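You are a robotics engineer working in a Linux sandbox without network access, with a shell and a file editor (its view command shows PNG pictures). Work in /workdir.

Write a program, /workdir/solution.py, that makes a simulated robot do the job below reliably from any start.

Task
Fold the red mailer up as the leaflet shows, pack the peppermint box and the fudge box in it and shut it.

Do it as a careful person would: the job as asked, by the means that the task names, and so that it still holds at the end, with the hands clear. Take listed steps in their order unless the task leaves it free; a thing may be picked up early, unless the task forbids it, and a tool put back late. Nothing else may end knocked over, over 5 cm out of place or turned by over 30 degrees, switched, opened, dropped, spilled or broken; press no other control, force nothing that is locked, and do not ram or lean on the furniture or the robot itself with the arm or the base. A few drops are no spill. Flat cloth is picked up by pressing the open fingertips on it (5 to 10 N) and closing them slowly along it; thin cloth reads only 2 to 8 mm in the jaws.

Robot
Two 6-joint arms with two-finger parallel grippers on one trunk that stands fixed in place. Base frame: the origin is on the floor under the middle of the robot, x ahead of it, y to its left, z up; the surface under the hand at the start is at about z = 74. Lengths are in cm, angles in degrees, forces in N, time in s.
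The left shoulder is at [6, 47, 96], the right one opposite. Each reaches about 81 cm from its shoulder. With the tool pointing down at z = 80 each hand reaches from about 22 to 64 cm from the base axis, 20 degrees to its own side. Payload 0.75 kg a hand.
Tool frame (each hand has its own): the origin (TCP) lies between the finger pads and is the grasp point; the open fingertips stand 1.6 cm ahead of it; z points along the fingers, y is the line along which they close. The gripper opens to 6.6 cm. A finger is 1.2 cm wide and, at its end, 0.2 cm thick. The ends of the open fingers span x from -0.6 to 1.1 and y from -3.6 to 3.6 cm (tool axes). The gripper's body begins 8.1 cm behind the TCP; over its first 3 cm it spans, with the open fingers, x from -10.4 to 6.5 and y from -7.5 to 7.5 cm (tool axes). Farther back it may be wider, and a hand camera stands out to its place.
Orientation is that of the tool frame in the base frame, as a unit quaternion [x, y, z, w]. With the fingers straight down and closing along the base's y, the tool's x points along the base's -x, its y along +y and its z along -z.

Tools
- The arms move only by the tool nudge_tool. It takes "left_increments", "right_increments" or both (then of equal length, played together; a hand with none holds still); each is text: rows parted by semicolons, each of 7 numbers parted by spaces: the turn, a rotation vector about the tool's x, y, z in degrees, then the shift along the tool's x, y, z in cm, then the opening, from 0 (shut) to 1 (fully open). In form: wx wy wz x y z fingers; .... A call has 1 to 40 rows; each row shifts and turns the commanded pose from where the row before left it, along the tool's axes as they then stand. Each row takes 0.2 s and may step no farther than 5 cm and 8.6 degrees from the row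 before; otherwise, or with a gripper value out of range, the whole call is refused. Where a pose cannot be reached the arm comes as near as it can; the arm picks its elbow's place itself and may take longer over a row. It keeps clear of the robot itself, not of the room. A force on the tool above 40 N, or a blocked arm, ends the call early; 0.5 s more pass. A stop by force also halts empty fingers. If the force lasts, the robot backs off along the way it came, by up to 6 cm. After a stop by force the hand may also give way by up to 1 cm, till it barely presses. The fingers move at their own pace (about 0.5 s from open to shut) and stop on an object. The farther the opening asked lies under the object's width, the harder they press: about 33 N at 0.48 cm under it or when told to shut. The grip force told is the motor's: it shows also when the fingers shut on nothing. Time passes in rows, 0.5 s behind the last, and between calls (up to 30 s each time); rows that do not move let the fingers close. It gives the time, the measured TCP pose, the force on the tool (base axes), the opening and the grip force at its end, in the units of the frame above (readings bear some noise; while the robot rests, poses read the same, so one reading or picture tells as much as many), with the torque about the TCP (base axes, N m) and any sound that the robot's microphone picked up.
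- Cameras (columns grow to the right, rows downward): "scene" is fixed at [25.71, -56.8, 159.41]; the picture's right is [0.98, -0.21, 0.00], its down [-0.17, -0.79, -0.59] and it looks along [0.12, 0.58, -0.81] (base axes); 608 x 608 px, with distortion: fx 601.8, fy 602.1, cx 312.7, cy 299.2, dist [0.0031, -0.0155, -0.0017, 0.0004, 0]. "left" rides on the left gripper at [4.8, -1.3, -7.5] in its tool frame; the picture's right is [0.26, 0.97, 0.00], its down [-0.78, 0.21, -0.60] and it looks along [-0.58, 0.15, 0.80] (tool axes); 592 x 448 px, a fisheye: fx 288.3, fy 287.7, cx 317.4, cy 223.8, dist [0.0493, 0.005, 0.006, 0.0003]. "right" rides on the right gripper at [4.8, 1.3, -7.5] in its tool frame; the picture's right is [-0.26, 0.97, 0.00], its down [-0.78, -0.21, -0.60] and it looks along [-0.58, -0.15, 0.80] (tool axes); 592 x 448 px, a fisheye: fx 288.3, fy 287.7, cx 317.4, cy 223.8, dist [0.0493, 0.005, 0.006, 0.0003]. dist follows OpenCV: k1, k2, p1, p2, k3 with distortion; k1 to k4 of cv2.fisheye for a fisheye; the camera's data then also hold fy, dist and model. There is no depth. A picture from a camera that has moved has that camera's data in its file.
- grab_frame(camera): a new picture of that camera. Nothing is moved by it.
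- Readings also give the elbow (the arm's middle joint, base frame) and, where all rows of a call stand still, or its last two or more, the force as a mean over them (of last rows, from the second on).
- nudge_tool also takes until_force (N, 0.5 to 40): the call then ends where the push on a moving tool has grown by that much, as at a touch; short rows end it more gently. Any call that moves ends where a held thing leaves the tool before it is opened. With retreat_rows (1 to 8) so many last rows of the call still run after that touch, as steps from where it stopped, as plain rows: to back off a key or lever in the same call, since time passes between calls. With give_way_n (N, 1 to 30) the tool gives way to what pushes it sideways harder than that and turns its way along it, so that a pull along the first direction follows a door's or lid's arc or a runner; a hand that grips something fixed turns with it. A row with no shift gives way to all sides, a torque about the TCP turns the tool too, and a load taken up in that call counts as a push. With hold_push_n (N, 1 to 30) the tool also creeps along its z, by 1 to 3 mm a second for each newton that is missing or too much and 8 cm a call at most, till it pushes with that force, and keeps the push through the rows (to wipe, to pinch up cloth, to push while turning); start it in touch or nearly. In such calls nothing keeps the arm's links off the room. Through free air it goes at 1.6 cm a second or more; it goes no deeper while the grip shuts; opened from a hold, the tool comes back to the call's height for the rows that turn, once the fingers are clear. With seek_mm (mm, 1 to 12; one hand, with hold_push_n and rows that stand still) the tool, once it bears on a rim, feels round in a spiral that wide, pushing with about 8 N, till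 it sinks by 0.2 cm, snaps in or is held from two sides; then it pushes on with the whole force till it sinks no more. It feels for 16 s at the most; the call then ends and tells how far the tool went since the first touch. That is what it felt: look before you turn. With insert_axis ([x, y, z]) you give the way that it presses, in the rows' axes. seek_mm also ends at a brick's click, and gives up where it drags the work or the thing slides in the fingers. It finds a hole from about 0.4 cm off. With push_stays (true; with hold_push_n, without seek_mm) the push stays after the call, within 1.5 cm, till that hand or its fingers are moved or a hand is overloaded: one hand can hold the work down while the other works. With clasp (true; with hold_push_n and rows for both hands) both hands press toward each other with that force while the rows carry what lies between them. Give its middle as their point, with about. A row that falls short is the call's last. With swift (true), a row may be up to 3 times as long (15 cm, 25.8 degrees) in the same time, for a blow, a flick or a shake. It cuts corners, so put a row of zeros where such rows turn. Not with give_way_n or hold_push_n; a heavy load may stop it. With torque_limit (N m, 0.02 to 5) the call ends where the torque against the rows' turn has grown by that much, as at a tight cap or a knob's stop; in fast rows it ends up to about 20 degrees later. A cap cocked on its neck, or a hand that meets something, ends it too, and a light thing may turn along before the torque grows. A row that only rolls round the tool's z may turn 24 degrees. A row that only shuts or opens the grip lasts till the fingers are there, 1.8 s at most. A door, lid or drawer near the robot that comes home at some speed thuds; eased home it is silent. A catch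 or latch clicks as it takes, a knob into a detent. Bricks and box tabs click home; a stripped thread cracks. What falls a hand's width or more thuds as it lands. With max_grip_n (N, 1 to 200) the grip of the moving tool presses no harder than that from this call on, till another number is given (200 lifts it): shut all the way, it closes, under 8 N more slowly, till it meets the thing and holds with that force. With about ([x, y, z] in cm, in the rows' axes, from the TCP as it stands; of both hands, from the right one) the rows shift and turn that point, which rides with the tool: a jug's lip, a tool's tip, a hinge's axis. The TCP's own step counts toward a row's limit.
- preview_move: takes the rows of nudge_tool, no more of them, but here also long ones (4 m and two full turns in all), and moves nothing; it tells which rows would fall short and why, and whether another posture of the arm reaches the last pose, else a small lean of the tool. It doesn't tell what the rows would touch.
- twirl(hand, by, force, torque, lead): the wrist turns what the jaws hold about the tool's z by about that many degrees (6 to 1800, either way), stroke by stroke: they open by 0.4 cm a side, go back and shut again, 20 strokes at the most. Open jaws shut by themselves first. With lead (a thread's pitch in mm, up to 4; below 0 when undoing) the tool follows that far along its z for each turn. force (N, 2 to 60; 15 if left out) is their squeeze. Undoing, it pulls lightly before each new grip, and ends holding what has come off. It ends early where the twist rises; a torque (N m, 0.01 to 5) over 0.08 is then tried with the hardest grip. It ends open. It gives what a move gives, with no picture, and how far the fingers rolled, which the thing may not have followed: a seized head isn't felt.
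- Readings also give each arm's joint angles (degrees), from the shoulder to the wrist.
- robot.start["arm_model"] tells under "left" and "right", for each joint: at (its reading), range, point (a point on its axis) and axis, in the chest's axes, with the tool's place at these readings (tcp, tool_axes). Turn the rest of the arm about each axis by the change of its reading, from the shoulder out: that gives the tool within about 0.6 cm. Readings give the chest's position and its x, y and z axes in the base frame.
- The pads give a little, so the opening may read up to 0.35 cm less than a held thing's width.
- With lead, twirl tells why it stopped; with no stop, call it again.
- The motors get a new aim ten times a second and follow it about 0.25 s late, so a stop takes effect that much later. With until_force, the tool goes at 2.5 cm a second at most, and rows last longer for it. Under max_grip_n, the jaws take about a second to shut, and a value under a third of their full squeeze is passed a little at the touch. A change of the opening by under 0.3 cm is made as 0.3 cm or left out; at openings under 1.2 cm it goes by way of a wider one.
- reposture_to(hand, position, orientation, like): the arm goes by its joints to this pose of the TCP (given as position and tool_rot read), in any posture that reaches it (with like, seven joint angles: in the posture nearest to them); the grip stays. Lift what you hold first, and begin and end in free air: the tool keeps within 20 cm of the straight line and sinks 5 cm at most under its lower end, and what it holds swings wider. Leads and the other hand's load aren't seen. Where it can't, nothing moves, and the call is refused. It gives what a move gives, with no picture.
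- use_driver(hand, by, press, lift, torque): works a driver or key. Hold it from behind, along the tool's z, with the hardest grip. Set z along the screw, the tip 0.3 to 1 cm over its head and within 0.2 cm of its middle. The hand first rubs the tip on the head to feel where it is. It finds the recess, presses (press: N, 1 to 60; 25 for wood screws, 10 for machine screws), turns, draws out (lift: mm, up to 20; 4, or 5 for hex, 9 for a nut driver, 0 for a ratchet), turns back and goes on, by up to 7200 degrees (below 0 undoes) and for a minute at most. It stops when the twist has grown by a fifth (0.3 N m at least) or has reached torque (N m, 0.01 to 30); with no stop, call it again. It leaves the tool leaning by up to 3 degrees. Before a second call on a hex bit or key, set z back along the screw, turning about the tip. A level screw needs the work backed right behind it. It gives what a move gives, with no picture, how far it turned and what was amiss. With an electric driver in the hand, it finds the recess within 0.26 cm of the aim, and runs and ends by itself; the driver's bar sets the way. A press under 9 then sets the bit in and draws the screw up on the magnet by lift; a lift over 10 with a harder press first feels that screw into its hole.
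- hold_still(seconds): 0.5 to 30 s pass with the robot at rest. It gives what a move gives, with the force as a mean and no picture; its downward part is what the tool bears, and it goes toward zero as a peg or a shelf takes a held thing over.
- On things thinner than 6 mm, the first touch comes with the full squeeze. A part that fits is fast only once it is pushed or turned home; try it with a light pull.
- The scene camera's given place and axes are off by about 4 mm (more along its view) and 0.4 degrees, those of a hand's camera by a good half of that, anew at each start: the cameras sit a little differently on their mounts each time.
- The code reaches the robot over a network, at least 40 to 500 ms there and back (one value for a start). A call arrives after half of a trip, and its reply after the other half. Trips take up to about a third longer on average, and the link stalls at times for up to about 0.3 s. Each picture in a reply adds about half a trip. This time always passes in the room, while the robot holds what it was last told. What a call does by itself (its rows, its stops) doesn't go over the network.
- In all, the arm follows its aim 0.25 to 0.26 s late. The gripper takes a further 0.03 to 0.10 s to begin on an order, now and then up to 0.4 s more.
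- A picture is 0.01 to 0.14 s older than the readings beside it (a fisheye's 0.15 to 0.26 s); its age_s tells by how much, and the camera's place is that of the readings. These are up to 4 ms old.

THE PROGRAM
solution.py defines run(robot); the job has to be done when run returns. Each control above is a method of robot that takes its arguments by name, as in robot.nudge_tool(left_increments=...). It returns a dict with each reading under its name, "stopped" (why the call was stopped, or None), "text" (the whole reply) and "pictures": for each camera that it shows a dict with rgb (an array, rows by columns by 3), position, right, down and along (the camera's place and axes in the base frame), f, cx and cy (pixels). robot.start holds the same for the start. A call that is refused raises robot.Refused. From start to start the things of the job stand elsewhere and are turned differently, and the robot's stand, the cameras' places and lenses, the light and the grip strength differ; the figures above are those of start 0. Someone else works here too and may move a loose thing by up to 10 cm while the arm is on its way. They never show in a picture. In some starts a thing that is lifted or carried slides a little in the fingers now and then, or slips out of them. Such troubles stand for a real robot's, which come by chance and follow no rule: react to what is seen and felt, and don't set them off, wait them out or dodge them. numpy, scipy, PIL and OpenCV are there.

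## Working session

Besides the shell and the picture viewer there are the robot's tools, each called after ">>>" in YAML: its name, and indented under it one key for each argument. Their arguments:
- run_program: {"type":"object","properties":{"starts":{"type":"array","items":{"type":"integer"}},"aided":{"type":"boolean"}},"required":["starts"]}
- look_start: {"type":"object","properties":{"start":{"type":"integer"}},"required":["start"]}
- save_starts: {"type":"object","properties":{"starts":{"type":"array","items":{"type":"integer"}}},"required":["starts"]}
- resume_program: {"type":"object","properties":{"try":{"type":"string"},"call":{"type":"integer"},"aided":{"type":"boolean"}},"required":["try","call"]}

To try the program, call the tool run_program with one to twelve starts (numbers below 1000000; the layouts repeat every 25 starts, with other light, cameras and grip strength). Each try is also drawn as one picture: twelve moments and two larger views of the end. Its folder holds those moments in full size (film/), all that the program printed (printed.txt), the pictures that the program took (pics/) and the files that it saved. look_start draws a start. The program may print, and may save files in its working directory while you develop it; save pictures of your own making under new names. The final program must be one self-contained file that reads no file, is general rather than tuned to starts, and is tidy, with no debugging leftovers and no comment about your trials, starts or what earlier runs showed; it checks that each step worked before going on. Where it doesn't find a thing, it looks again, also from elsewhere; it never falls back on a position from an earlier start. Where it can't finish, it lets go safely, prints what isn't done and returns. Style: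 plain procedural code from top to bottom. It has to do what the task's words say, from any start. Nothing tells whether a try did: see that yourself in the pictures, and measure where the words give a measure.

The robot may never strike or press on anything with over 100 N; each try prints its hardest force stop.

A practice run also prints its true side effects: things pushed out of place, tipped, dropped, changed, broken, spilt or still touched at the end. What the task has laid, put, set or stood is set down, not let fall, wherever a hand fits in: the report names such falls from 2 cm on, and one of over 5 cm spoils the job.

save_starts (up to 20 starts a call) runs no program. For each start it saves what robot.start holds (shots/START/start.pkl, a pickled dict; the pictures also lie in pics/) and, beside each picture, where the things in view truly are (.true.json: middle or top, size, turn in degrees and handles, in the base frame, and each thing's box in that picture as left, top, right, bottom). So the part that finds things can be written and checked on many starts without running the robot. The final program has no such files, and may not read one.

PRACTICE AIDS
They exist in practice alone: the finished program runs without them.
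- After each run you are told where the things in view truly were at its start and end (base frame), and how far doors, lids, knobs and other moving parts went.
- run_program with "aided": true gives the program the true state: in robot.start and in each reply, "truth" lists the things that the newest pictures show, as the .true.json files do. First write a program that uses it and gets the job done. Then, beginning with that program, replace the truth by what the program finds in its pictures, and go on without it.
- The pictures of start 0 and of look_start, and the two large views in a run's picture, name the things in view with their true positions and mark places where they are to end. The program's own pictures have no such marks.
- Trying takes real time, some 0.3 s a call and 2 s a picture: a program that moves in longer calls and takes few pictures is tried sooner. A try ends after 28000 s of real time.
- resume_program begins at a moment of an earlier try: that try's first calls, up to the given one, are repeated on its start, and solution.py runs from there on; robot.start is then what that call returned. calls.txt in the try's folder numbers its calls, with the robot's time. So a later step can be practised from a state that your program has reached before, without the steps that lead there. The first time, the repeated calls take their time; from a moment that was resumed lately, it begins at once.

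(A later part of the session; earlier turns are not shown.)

```bash
cd /workdir && ls src runs | head -100 && wc -l src/*.py exp.py
```

```text
runs:
003_start0
004_start7
005_start7
006_start7
007_start0
007_start7
008_start7
009_start7
010_start7
011_start7
012_start7
013_start7
014_start7
015_start7
016_start7
017_start13
017_start22
018_start13
018_start18
018_start22
019_start7
020_start7
021_start7
022_start7
023_start7
024_start7
025_start7
026_start7
027_start7
028_start7
029_start7
030_start7
031_start7
032_start7
033_start7
034_start7
035_start7
036_start7
037_start7
038_start7
039_start7
040_start7
041_start7
042_start7
043_start0
043_start7
044_start0
044_start7
045_start7
046_start7
047_start7
048_start7
049_start7
050_start7
051_start7
052_start7
053_start7
054_start7
055_start7
056_start7
057_start7
058_start7
059_start7

src:
a_kin.py
b_move.py
c_see.py
d_survey.py
dev.py
e_hold.py
f_fold.py
g_shut.py
   79 src/a_kin.py
  168 src/b_move.py
  282 src/c_see.py
   24 src/d_survey.py
   69 src/dev.py
   58 src/e_hold.py
  336 src/f_fold.py
  104 src/g_shut.py
   60 exp.py
 1180 total
```

```bash
cd /workdir && cat src/a_kin.py src/b_move.py
```

```text
import cv2
import numpy as np
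from scipy.ndimage import map_coordinates
from scipy.spatial.transform import Rotation as Rot

A = np.array
RAD = np.pi / 180
HANDS = ('left', 'right')
SIDE = {'left': 1, 'right': -1}
S = {}


class Trouble(Exception):
    """A step that could not be done."""


# ---------------------------------------------------------------- arm geometry
UPPER, FORE, WRIST, BEND = 30.594, 30.0, 19.95, np.arctan2(6, 30)
TIP, JAW = 1.6, 3.3


def unit(v):
    return A(v, float) / np.linalg.norm(v)


def rx(a):
    return A([[1, 0, 0], [0, np.cos(a), -np.sin(a)], [0, np.sin(a), np.cos(a)]])


def ry(a):
    return A([[np.cos(a), 0, np.sin(a)], [0, 1, 0], [-np.sin(a), 0, np.cos(a)]])


def rz(a):
    return A([[np.cos(a), -np.sin(a), 0], [np.sin(a), np.cos(a), 0], [0, 0, 1]])


def turn_of(R):
    return Rot.from_matrix(R).as_rotvec()


def turned(w):
    return Rot.from_rotvec(w).as_matrix()


def chain(hand, q):
    """TCP, tool axes, and a point and the axis of each joint."""
    s, shoulder = SIDE[hand], S['shoulder'][hand]
    R1 = rz(-s * q[0])
    elbow = shoulder + UPPER * (R1 @ ry(q[1] + BEND))[:, 2]
    R3 = R1 @ ry(q[1] + q[2])
    wrist = elbow + FORE * R3[:, 2]
    R4 = R3 @ rz(-s * q[3])
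    R = R4 @ ry(q[4]) @ rz(-s * q[5])
    points = A([shoulder, shoulder, elbow, wrist, wrist, wrist])
    axes = A([[0, 0, -s], R1[:, 1], R1[:, 1], -s * R3[:, 2], R4[:, 1], -s * R[:, 2]])
    return wrist + WRIST * R[:, 2], R, points, axes


def jacobian(hand, q, point):
    points, axes = chain(hand, q)[2:]
    return np.vstack([np.cross(axes, point - points).T, axes.T])


def joints_for(hand, p, R):
    """Joint angles for a TCP pose, elbow up and wrist bent forward."""
    s = SIDE[hand]
    w = p - WRIST * R[:, 2] - S['shoulder'][hand]
    d = np.linalg.norm(w)
    if d > UPPER + FORE - 0.2:
        raise Trouble('a place is out of reach of the %s hand' % hand)
    swing, slope = np.arctan2(w[1], w[0]), np.arctan2(np.hypot(w[0], w[1]), w[2])
    upper = slope - np.arccos((UPPER ** 2 + d * d - FORE ** 2) / (2 * UPPER * d))
    fore = slope + np.arccos((FORE ** 2 + d * d - UPPER ** 2) / (2 * FORE * d))
    W = (rz(swing) @ ry(fore)).T @ R
    return A([-s * swing, upper - BEND, fore - upper + BEND, -s * np.arctan2(W[1, 2], W[0, 2]),
              np.arccos(np.clip(W[2, 2], -1, 1)), -s * np.arctan2(W[2, 1], -W[2, 0])])


# ---------------------------------------------------------------- moving
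# A stance is (point between the fingertips, tool axes, opening, push) in the mailer's frame:
# origin under the middle of its floor, u toward the lid, v to the left, z up.
STIFFNESS = A([280, 430, 700, 90, 180, 50]) / RAD
LOWEST, HIGHEST = A([-170, -100, 5, -170, 7, -170]) * RAD, A([170, 68, 172, 170, 122, 170]) * RAD
LAG_UP = A([0.2, 0.7, 0.5, 0.2, 0.25, 0.2]) * RAD
LAG_DOWN = A([-0.2, -1.15, -0.55, -0.3, -0.28, -0.15]) * RAD


def read_pose(hand):
    r = S['reading']
    return A(r[hand + '_position'], float), Rot.from_quat(r[hand + '_tool_rot']).as_matrix()


def read_joints(hand):
    return joints_for(hand, *read_pose(hand))


def set_up(robot):
    start = robot.start
    S.update(robot=robot, reading=dict(start), origin=A([0., 0, 74]), axes=np.eye(3), shoulder={}, arm={},
             scene_shift=np.zeros(6), fold=dict.fromkeys(PANELS, 0))
    for hand in HANDS:
        S['shoulder'][hand] = A(start['arm_model'][hand]['point'][1]) + np.round(start['chest position'], 1)
        S['arm'][hand] = dict(offset=np.zeros(6), mount=np.zeros(6), up=LAG_UP.copy(), down=LAG_DOWN.copy(),
                              opening=1.0)
    take_readings_as_aim()


def take_readings_as_aim():
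    for hand in HANDS:
        S['arm'][hand].update(sent=read_pose(hand), aim=read_joints(hand), driven=read_joints(hand), way=np.zeros(6),
                              push=np.zeros(3))


def stance_of(hand, q):
    p, R = chain(hand, q + S['arm'][hand]['offset'])[:2]
    arm = S['arm'][hand]
    return S['axes'].T @ (p + TIP * R[:, 2] - S['origin']), S['axes'].T @ R, arm['opening'], arm['push']


def where(hand):
    return stance_of(hand, read_joints(hand))


def aimed(hand):
    return stance_of(hand, S['arm'][hand]['aim'])


def motor_angles(hand, p, R):
    R = S['axes'] @ R
    q = joints_for(hand, S['origin'] + S['axes'] @ p - TIP * R[:, 2], R) - S['arm'][hand]['offset']
    if np.any(q < LOWEST) or np.any(q > HIGHEST):
        raise Trouble('the %s arm cannot take a posture: %s' % (hand, np.round(q / RAD)))
    return q


def row_to(hand, q, opening, push):
    """The row that takes the joints to q, led by their friction and by the wanted push."""
    arm = S['arm'][hand]
    p, R = chain(hand, q)[:2]
    bend = jacobian(hand, q, p + TIP * R[:, 2])[:3].T @ (S['axes'] @ push) / STIFFNESS
    arm['way'] = np.clip(arm['way'] + (q + bend - arm['driven']) / (0.06 * RAD), -1, 1)
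    lead = arm['down'] + (arm['up'] - arm['down']) * (arm['way'] + 1) / 2
    p, R = chain(hand, q + lead + bend)[:2]
    p0, R0 = arm['sent']
    w, d = turn_of(R0.T @ R), R0.T @ (p - p0)
    w, d = w / max(1, np.linalg.norm(w) / (8.4 * RAD)), d / max(1, np.linalg.norm(d) / 4.9)
    arm.update(sent=(p0 + R0 @ d, R0 @ turned(w)), aim=q, driven=q + bend, opening=opening, push=push)
    return ' '.join('%.4f' % x for x in (*w / RAD, *d, opening))


def heed(reply):
    """Keeps a reply's readings and counts the clicks heard."""
    S['reading'].update(reply)
    S['clicks'] = S.get('clicks', 0) + (reply.get('heard') or '').count('click')
    note_heard(reply)
    return reply


def send(rows, **options):
    """Plays rows; False if the robot stopped short."""
    count = len(next(iter(rows.values())))
    for first in range(0, count, 40):
        reply = heed(S['robot'].nudge_tool(**{hand + '_increments': ';'.join(rows[hand][first:first + 40])
                                              for hand in rows}, **options))
        note_call(reply, rows)
        if reply['stopped'] or 'out of reach' in reply['text']:
            note('stop', reply['stopped'], [l for l in reply['text'].split('\n') if 'command' in l or 'reach' in l])
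            take_readings_as_aim()
            return False
    return True


def between(hand, a, b, t):
    """Joint angles part of the way from a to b: the wrist turns evenly while the fingertips go straight."""
    point = (1 - t) * stance_of(hand, a)[0] + t * stance_of(hand, b)[0]
    q = a + t * (b - a)
    for _ in range(3):
        tip = stance_of(hand, q)[0]
        q[:3] += np.linalg.solve(jacobian(hand, q, S['origin'] + S['axes'] @ tip)[:3, :3], S['axes'] @ (point - tip))
    return q


def move(step=2.5, squeeze=None, **paths):
    """Takes each named hand through its stances; paths of equal length run in step."""
    paths = {hand: [aimed(hand)] + (path if isinstance(path, list) else [path]) for hand, path in paths.items()}
    angles = {hand: [S['arm'][hand]['aim']] + [motor_angles(hand, *st[:2]) for st in path[1:]]
              for hand, path in paths.items()}
    rows = {hand: [] for hand in paths}
    for leg in range(1, max(len(path) for path in paths.values())):
        ends = {hand: (min(leg, len(path)) - 1, min(leg, len(path) - 1)) for hand, path in paths.items()}
        n = int(np.ceil(max(max(np.linalg.norm(paths[hand][j][0] - paths[hand][i][0]) / step, 0.5,
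                                np.linalg.norm(angles[hand][j] - angles[hand][i]) / (5.5 * RAD))
                            for hand, (i, j) in ends.items()) - 1e-6))
        for hand, (i, j) in ends.items():
            a, b = paths[hand][i], paths[hand][j]
            for t in np.arange(1, n + 1) / n:
                q = between(hand, angles[hand][i], angles[hand][j], t)
                rows[hand].append(row_to(hand, q, a[2] + t * (b[2] - a[2]), a[3] + t * (b[3] - a[3])))
    return send(rows, **({} if squeeze is None else {'max_grip_n': squeeze}))


def settle(*hands, within=0.08, tries=3):
    """In free air: relearns each joint's lag and closes what is left of the way."""
    for attempt in range(tries + 1):
        rows = {}
        for hand in hands:
            arm, q = S['arm'][hand], read_joints(hand)
            miss = arm['aim'] - q
            lag = joints_for(hand, *arm['sent']) - q
            clipped = (lag < LAG_DOWN - 1.2 * RAD) | (lag > LAG_UP + 1.2 * RAD)
            if clipped.any():
                note('desync', hand, lag / RAD)
                lag = np.where(clipped, np.clip(lag, arm['down'], arm['up']), lag)
                arm['sent'] = chain(hand, q + lag)[:2]
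            arm['up'] = np.where(arm['way'] > 0.99, arm['up'] + np.clip(lag - arm['up'], -0.01, 0.01) * 0.8, arm['up'])
            arm['down'] = np.where(arm['way'] < -0.99, arm['down'] + np.clip(lag - arm['down'], -0.01, 0.01) * 0.8,
                                   arm['down'])
            if np.linalg.norm(where(hand)[0] - aimed(hand)[0]) > within and attempt < tries:
                arm['way'] = np.where(np.abs(miss) > 0.04 * RAD, np.sign(miss), arm['way'] * 0.9)
                rows[hand] = [row_to(hand, arm['aim'], arm['opening'], arm['push'])]
        if not rows:
            return
        send(rows)


def tool(z, y):
    """Tool axes with the fingers along z, closing as nearly along y as can be."""
    z = unit(z)
    y = unit(A(y) - z * (A(y) @ z))
    return np.stack([np.cross(y, z), y, z], 1)


def stance(point, R, opening=0.0, finger=0, push=(0, 0, 0)):
    """The stance that has the tip of one finger (+1, -1 along the tool's y; 0: between them) at point."""
    return A(point, float) - finger * JAW * opening * R[:, 1], R, opening, A(push, float)


def pressing(hand, push):
    """The stance that stays where the hand is and pushes."""
    return (*where(hand)[:3], A(push, float))


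def wait(seconds):
    heed(S['robot'].hold_still(seconds=seconds))
```

```bash
cd /workdir && cat src/c_see.py src/d_survey.py src/e_hold.py
```

```text
# ---------------------------------------------------------------- the mailer's shape
CARD = 0.3
FLOOR, WALL, EAR, SIDE_WALL, WING = 5.65, 6.31, 9.49, 9.82, 8.7


def both_halves(points):
    return points + [(u, -v) for u, v in points[::-1]]


def panel_table():
    """For each panel of the flat blank: its parent, a point of its crease, its outward direction, its outline."""
    table = {'floor': (None, (FLOOR, 0), (-1, 0), both_halves([(-FLOOR, SIDE_WALL), (FLOOR, SIDE_WALL)])),
             'front': ('floor', (-FLOOR, 0), (-1, 0), both_halves([(-11.97, 9.7), (-FLOOR, 9.7)])),
             'back': ('floor', (FLOOR, 0), (1, 0), both_halves([(FLOOR, 9.7), (11.96, 9.7)])),
             'lid': ('back', (11.96, 0), (1, 0), both_halves([(11.96, 8.9), (23, 8.9)])),
             'flap': ('lid', (23, 0), (1, 0),
                      both_halves([(23, 8.36), (26.75, 8.35), (27.56, 7.99), (28.48, 7.18), (28.8, 6.37)]))}
    ear = [(5.95, EAR), (5.95, 14.4), (6.3, 14.87), (10.17, 14.87), (11.57, 12.45), (11.76, 9.81), (11.76, EAR)]
    wing = [(12.1, WING), (12.34, 9.82), (12.95, 11), (13.94, 12.2), (16.82, 14.25), (20.44, 14.23), (22.41, WING)]
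    for hand, s in SIDE.items():
        for name, parent, crease, outline in (
                ('front ear', 'front', EAR, [(-u, v) for u, v in ear]), ('back ear', 'back', EAR, ear),
                ('wing', 'lid', WING, wing),
                ('outer', 'floor', SIDE_WALL, [(-5.84, SIDE_WALL), (-5.81, 16.13), (5.81, 16.13), (5.84, SIDE_WALL)]),
                ('top', hand + ' outer', 16.13, [(-5.42, 16.13), (-5.4, 16.8), (5.4, 16.8), (5.42, 16.13)]),
                ('inner', hand + ' top', 16.8, [(-5.38, 16.8), (-5.12, 23.07), (5.12, 23.07), (5.38, 16.8)])):
            table[hand + ' ' + name] = parent, (0, s * crease), (0, s), [(u, s * v) for u, v in outline]
    return table


def rim_of(outline):
    """Points round a panel's two faces, and the rim's direction at each."""
    points, ways = [], []
    for a, b in zip(A(outline), np.roll(outline, -1, 0)):
        n = int(np.linalg.norm(b - a) / 0.5) + 1
        points += [a + (b - a) * i / n for i in range(n)]
        ways += [unit(b - a) * (0 < i < n and n > 2) for i in range(n)]
    return (A([[*p, z] for z in (0, CARD) for p in points]), A([[*w, 0] for z in (0, CARD) for w in ways]))


PANELS = panel_table()
RIMS = {name: rim_of(PANELS[name][3]) for name in PANELS}


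def panel_frames(fold):
    """Turn and shift of each panel from its place in the flat blank, for crease angles in degrees."""
    frames = {None: (np.eye(3), np.zeros(3))}
    for name, (parent, crease, outward, _) in PANELS.items():
        R0, t0 = frames[parent]
        R, pivot = turned(A([outward[1], -outward[0], 0]) * fold.get(name, 0) * RAD), A([*crease, CARD / 2])
        frames[name] = R0 @ R, t0 + R0 @ (pivot - R @ pivot)
    return frames


def on_panel(name, point, **changed):
    """Where a point of the flat blank is, with the creases as known or as changed."""
    R, t = panel_frames({**S['fold'], **changed})[name]
    return R @ A(point, float) + t


def rim_points(fold):
    frames = panel_frames(fold)
    return (np.vstack([points @ frames[name][0].T + frames[name][1] for name, (points, _) in RIMS.items()]),
            np.vstack([ways @ frames[name][0].T for name, (_, ways) in RIMS.items()]))


def place_mailer(x, y, angle):
    S['origin'], S['axes'] = A([x, y, S['origin'][2]]), rz(angle)


def mailer_place():
    return A([*S['origin'][:2], np.arctan2(S['axes'][1, 0], S['axes'][0, 0])])


# ---------------------------------------------------------------- seeing
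def pixels(cam, q):
    """Picture places of points given in the camera's axes."""
    d = cam['dist']
    if cam['model'] == 'fisheye':
        r = np.hypot(q[..., 0], q[..., 1]) + 1e-9
        a = np.arctan2(r, q[..., 2])
        b = np.minimum(a, 1.5) ** 2
        k = a * (1 + b * (d[0] + b * (d[1] + b * (d[2] + b * d[3])))) / r
        x, y = q[..., 0] * k, q[..., 1] * k
    else:
        x, y = q[..., 0] / q[..., 2], q[..., 1] / q[..., 2]
        r2 = np.minimum(x * x + y * y, 2)
        k = 1 + d[0] * r2 + d[1] * r2 ** 2 + d[4] * r2 ** 3
        x, y = x * k + 2 * d[2] * x * y + d[3] * (r2 + 2 * x * x), y * k + d[2] * (r2 + 2 * y * y) + 2 * d[3] * x * y
    return np.stack([cam['f'] * x + cam['cx'], cam['fy'] * y + cam['cy']], -1)


def camera_pose(view):
    """Where the camera truly was, in the base frame, by the calibration so far."""
    p = A(view['position'], float)
    R = Rot.from_matrix(np.stack([view['right'], view['down'], view['along']], 1)).as_matrix()
    if view['name'] == 'scene':
        shift = S['scene_shift']
        return p + shift[:3], turned(shift[3:]) @ R
    arm = S['arm'][view['name']]
    p0, R0 = chain(view['name'], view['q'])[:2]
    p1, R1 = chain(view['name'], view['q'] + arm['offset'])[:2]
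    p, R = p1 + R1 @ R0.T @ (p - p0), R1 @ R0.T @ R
    return p + R @ arm['mount'][:3], R @ turned(arm['mount'][3:])


def camera_at_mailer(view):
    p, R = camera_pose(view)
    return S['axes'].T @ (p - S['origin']), S['axes'].T @ R


def prepared(picture, name):
    """The picture with maps of what is red and of what is too light to be the robot."""
    view = dict(picture, name=name, q=None if name == 'scene' else read_joints(name))
    rgb = view['rgb'].astype(np.float32)
    view['red'] = cv2.GaussianBlur((rgb[..., 0] - np.maximum(rgb[..., 1], 0.9 * rgb[..., 2])) / (rgb[..., 0] + 25),
                                   (0, 0), 0.7)
    grey, card = rgb.mean(2), view['red'] > 0.35
    view['light'] = (grey > 0.75 * (np.median(grey[card]) if card.any() else 70)).astype(np.float32)
    view['votes'] = np.where(view['red'] > 0.33, 1, -view['light'] * (view['red'] < 0.25))
    return view


def look(*names):
    wait(0.5)
    views = []
    for name in names:
        reply = heed(S['robot'].grab_frame(camera=name))
        views.append(prepared(reply['pictures'][name], name))
    return views


def sample(image, uv):
    return map_coordinates(image, [uv[..., 1], uv[..., 0]], order=1, mode='constant', cval=np.nan)


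def find_blank(views):
    """Slides the flat blank's shape over a plan of what is red; returns how well it fits."""
    cell = 0.5
    X, Y = np.meshgrid(np.arange(-10, 90, cell), np.arange(-60, 60, cell), indexing='ij')
    table = np.stack([X, Y, np.full(X.shape, S['origin'][2] + CARD)], -1)
    votes = np.zeros(X.shape, np.float32)
    for view in views:
        p, R = camera_pose(view)
        q = (table - p) @ R
        votes += (q[..., 2] > 1) * np.nan_to_num(sample(view['votes'], pixels(view, q)))
    votes = np.clip(votes, -1, 1)
    best = (-np.inf,)
    for angle in np.arange(-180, 180, 3) * RAD:
        shape = np.zeros((133, 133), np.float32)
        for panel in PANELS.values():
            cv2.fillPoly(shape, [np.round((panel[3] @ rz(angle)[:2, :2].T)[:, ::-1] / cell + 66).astype(np.int32)], 1)
        shape = 2 * shape - cv2.dilate(shape, np.ones((9, 9)))
        score = cv2.matchTemplate(votes, shape, cv2.TM_CCORR) / np.abs(shape).sum()
        i, j = np.unravel_index(score.argmax(), score.shape)
        best = max(best, (score[i, j], X[i + 66, 0], Y[0, j + 66], angle))
    place_mailer(*best[1:])
    return best[0]


def drawn(view, uv):
    """The mailer's shape in the picture, from the picture places of its rim points."""
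    mask, first = np.zeros(view['red'].shape, np.uint8), 0
    for points, _ in RIMS.values():
        under, over = np.round(uv[first:first + len(points)] * 16).astype(np.int32).reshape(2, -1, 2)
        first += len(points)
        for shape in ([under], [over], [under, over]):
            cv2.fillPoly(mask, shape, 1, shift=4)
    return mask.astype(np.float32)


def red_edges(view, p, R, reach):
    """Rim points that stand against the background, where red ends near each, and the edge's normal."""
    points, ways = rim_points(S['fold'])
    uv = pixels(view, (points - p) @ R)
    mask = drawn(view, uv)
    along = pixels(view, (points + 0.05 * ways - p) @ R) - uv
    n = along[:, ::-1] * [1, -1] / (np.linalg.norm(along, axis=1)[:, None] + 1e-9)
    n *= np.sign(sample(mask, uv - 2 * n) - sample(mask, uv + 2 * n))[:, None]
    n = np.nan_to_num(n)
    chosen = np.flatnonzero((sample(mask, uv + 1.5 * n) < 0.3) & (sample(mask, uv + 5 * n) < 0.1)
                            & (sample(mask, uv - 4 * n) > 0.9))
    uv, n = uv[chosen], n[chosen]
    s = np.arange(-reach - 3, reach + 3.01, 0.5)
    lines = uv[:, None] + s[None, :, None] * n[:, None]
    red, light = sample(view['red'], lines), np.nan_to_num(sample(view['light'], lines))
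    drop = np.nan_to_num(red[:, :-8] - red[:, 8:]) * (light[:, 8:] > 0.5) * (np.nan_to_num(red[:, :-8]) > 0.3)
    i, j = np.arange(len(uv)), np.argmax(drop * (1 - 0.3 * np.abs(s[4:-4]) / (reach + 3)), 1)
    near = red[i[:, None], np.clip(j[:, None] + np.arange(-1, 10), 0, len(s) - 1)]
    share = np.clip((near - near[:, -1:]) / (near[:, :1] - near[:, -1:] + 1e-9), 0, 1)
    offset = s[j + 4] - 2.75 + 0.5 * share.sum(1)
    found = (drop[i, j] > 0.2) & np.isfinite(offset)
    return chosen[found], (uv + np.nan_to_num(offset)[:, None] * n)[found], n[found]


def edge_misses(view, p, R, points):
    chosen, uv, n = view['edges']
    return ((pixels(view, (points[chosen] - p) @ R) - uv) * n).sum(1)


def robust_fit(misses, x, spread, scale, rounds=4):
    """Gauss-Newton on misses(x), blind to misses far over scale, with x held near 0 by its spread."""
    prior = np.diag(1 / A(spread) ** 2)
    for _ in range(rounds):
        r = misses(x)
        J = np.stack([(misses(x + 1e-5 * e) - r) / 1e-5 for e in np.eye(len(x))], 1)
        w = 1 / (1 + (r / scale) ** 2) / scale ** 2
        x = x - np.linalg.solve(J.T @ (J * w[:, None]) + prior, J.T @ (w * r) + prior @ x)
    return x


def match_blank(view):
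    """Fits the camera's pose to the flat blank and keeps the edges that agree; False if too few do."""
    p, R = camera_at_mailer(view)
    points, x = rim_points(S['fold'])[0], np.zeros(6)

    def misses(x):
        return edge_misses(view, p + x[:3], turned(x[3:]) @ R, points)
    for reach in (36, 30, 20, 12, 8, 5, 3, 3):
        view['edges'] = red_edges(view, p + x[:3], turned(x[3:]) @ R, reach)
        if len(view['edges'][0]) < 30:
            return False
        x = robust_fit(misses, x, [1.5, 1.5, 1, 0.06, 0.06, 0.06], reach / 4)
    close = np.abs(misses(x)) < 0.8
    view['edges'] = [column[close] for column in view['edges']]
    return close.sum() >= 70 and close.mean() > 0.7


def calibrate(groups):
    """Fits joint offsets, camera mounts and the blank's place in each group of views."""
    places, points = A([place for place, views in groups]), rim_points(S['fold'])[0]

    def misses(x):
        for i, hand in enumerate(HANDS):
            S['arm'][hand].update(offset=x[12 * i:12 * i + 6], mount=x[12 * i + 6:12 * i + 12])
        S['scene_shift'] = x[24:30]
        result = []
        for place, (_, views) in zip(places + x[30:].reshape(-1, 3), groups):
            place_mailer(*place)
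            result += [edge_misses(view, *camera_at_mailer(view), points) for view in views]
        return np.concatenate(result)
    arm = [0.7 * RAD] * 3 + [2 * RAD] * 3 + [0.2] * 3 + [0.2 * RAD] * 3
    spread = arm + arm + [0.6] * 3 + [0.4 * RAD] * 3 + [5, 5, 0.2] * len(groups)
    x = np.zeros(len(spread))
    for scale in (20, 5, 1.5):
        x = robust_fit(misses, x, A(spread) / 4, scale, rounds=2)
    return np.median(np.abs(misses(x)))


def overlap(views, fold):
    """How much red, less background, the mailer's shape covers with these crease angles."""
    points, score = rim_points(fold)[0], 0
    for view in views:
        p, R = camera_at_mailer(view)
        score += (drawn(view, pixels(view, (points - p) @ R)) * view['votes']).sum()
    return score


def scan(views, name, angles):
    """Sets a crease to the angle that suits the pictures best."""
    S['fold'][name] = max(angles, key=lambda angle: overlap(views, {**S['fold'], name: angle}))


def fit_mailer(views, creases=(), reaches=(24, 16, 10, 6, 4, 3)):
    """Fits the mailer's place and the named creases to the pictures; returns the share of edges that agree."""
    place, fold = mailer_place(), dict(S['fold'])
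    cameras = [camera_pose(view) for view in views]

    def misses(x):
        place_mailer(*(place + x[:3]))
        S['fold'].update({name: fold[name] + change / RAD for name, change in zip(creases, x[3:])})
        points = rim_points(S['fold'])[0] @ S['axes'].T + S['origin']
        return np.concatenate([edge_misses(view, *camera, points) for view, camera in zip(views, cameras)])
    x = np.zeros(3 + len(creases))
    for reach in reaches:
        for view in views:
            view['edges'] = red_edges(view, *camera_at_mailer(view), reach)
        x = robust_fit(misses, x, [0.4, 0.4, 0.03] + [0.06] * len(creases), max(reach / 4, 1.2), rounds=3)
        close = np.abs(misses(x)) < 2
    return close.sum() / (len(close) + 10)


# ---------------------------------------------------------------- finding the mailer
def leaning(hand, lean, swing=0, roll=0):
    """Tool axes leaning in from the hand's own side, swung forward about z and rolled about the fingers."""
    s = SIDE[hand]
    return rz(s * swing * RAD) @ rx(-s * lean * RAD) @ np.diag([-1., 1, -1]) @ rz(-s * roll * RAD)


def survey():
    views = [prepared(picture, name) for name, picture in S['robot'].start['pictures'].items()]
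    note('find', find_blank(views), mailer_place())
    views = []
    for u, v, z, lean, swing, roll in ((0, 13, 22, 15, 0, 0), (6, 12, 12, 25, 25, 40), (-2, 14, 9, 20, -10, 90),
                                       (2, 18, 8, 45, -25, 30), (9, 16, 10, 20, 0, -25), (0, 10, 11, 15, 60, 0),
                                       (1, 14, 14, 40, -30, 80)):
        centre = S['axes'] @ [u, 0, 0]
        move(**{hand: stance(S['axes'].T @ (centre + [0, SIDE[hand] * v, z]), S['axes'].T @ leaning(hand, lean, swing, roll), 1)
                for hand in HANDS}, step=3.5)
        settle(*HANDS, tries=0)
        views += [view for view in look(*HANDS) if match_blank(view)]
    views += [view for view in look('scene') if match_blank(view)]
    keep('survey', views)
    note('calibrated', [len(v['edges'][0]) for v in views], calibrate([(mailer_place(), views)]), mailer_place() / [1, 1, RAD], [S['arm'][h]['offset'] / RAD for h in HANDS])


# ---------------------------------------------------------------- holding and dragging the mailer
UP = A([0., 0, 1])


def shifted(st, by, push=(0, 0, 0), opening=None):
    return st[0] + by, st[1], st[2] if opening is None else opening, A(push, float)


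def press_down(force, **stances):
    """Sets shut fingertips down on their points from above and keeps them pressed there."""
    move(**{hand: shifted(st, 1.2 * UP) for hand, st in stances.items()})
    move(step=0.3, **{hand: shifted(st, 0.45 * UP) for hand, st in stances.items()})
    move(step=0.1, **{hand: shifted(st, -0.1 * UP) for hand, st in stances.items()})
    return move(step=0.05, **{hand: pressing(hand, -force * UP) for hand in stances})


def lift_off(*hands, by=3):
    move(step=0.5, **{hand: [shifted(where(hand), 0 * UP), shifted(where(hand), UP)] for hand in hands})
    move(**{hand: shifted(aimed(hand), (by - 1) * UP) for hand in hands})


def drag(goal, u, v):
    """Slides the mailer to a place (x, y, angle) under two fingertips that start at u on its middle line."""
    place = mailer_place()
    press_down(7, **{hand: stance([u, SIDE[hand] * v, CARD + 0.05], S['axes'].T @ leaning(hand, 25))
                     for hand in HANDS})
    paths = {}
    for hand in HANDS:
        p, R, opening, push = aimed(hand)
        paths[hand] = []
        for x, y, angle in np.linspace(place, goal, 6)[1:]:
            there = A([x, y, S['origin'][2]]) + rz(angle) @ p
            paths[hand].append((S['axes'].T @ (there - S['origin']), R, opening, push))
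    move(step=0.8, **paths)
    lift_off(*HANDS)
    place_mailer(*goal)


def locate(u=0, creases=()):
    """Looks at the mailer from both sides and fits its place."""
    move(**{hand: stance([u, SIDE[hand] * 13, 14], S['axes'].T @ leaning(hand, 20), 1) for hand in HANDS})
    settle(*HANDS, tries=0)
    views = look(*HANDS)
    agree = fit_mailer(views, creases)
    belief('located %.2f' % agree); state('   ', [])
    keep('locate', views)
    return agree


def bring_to(goal, u, v, creases=()):
    for attempt in range(3):
        miss = np.abs(mailer_place() - goal)
        if np.all(miss < [0.8, 1.2, 2.5 * RAD]):
            return
        drag(goal, u, v)
        locate(u, creases)
```

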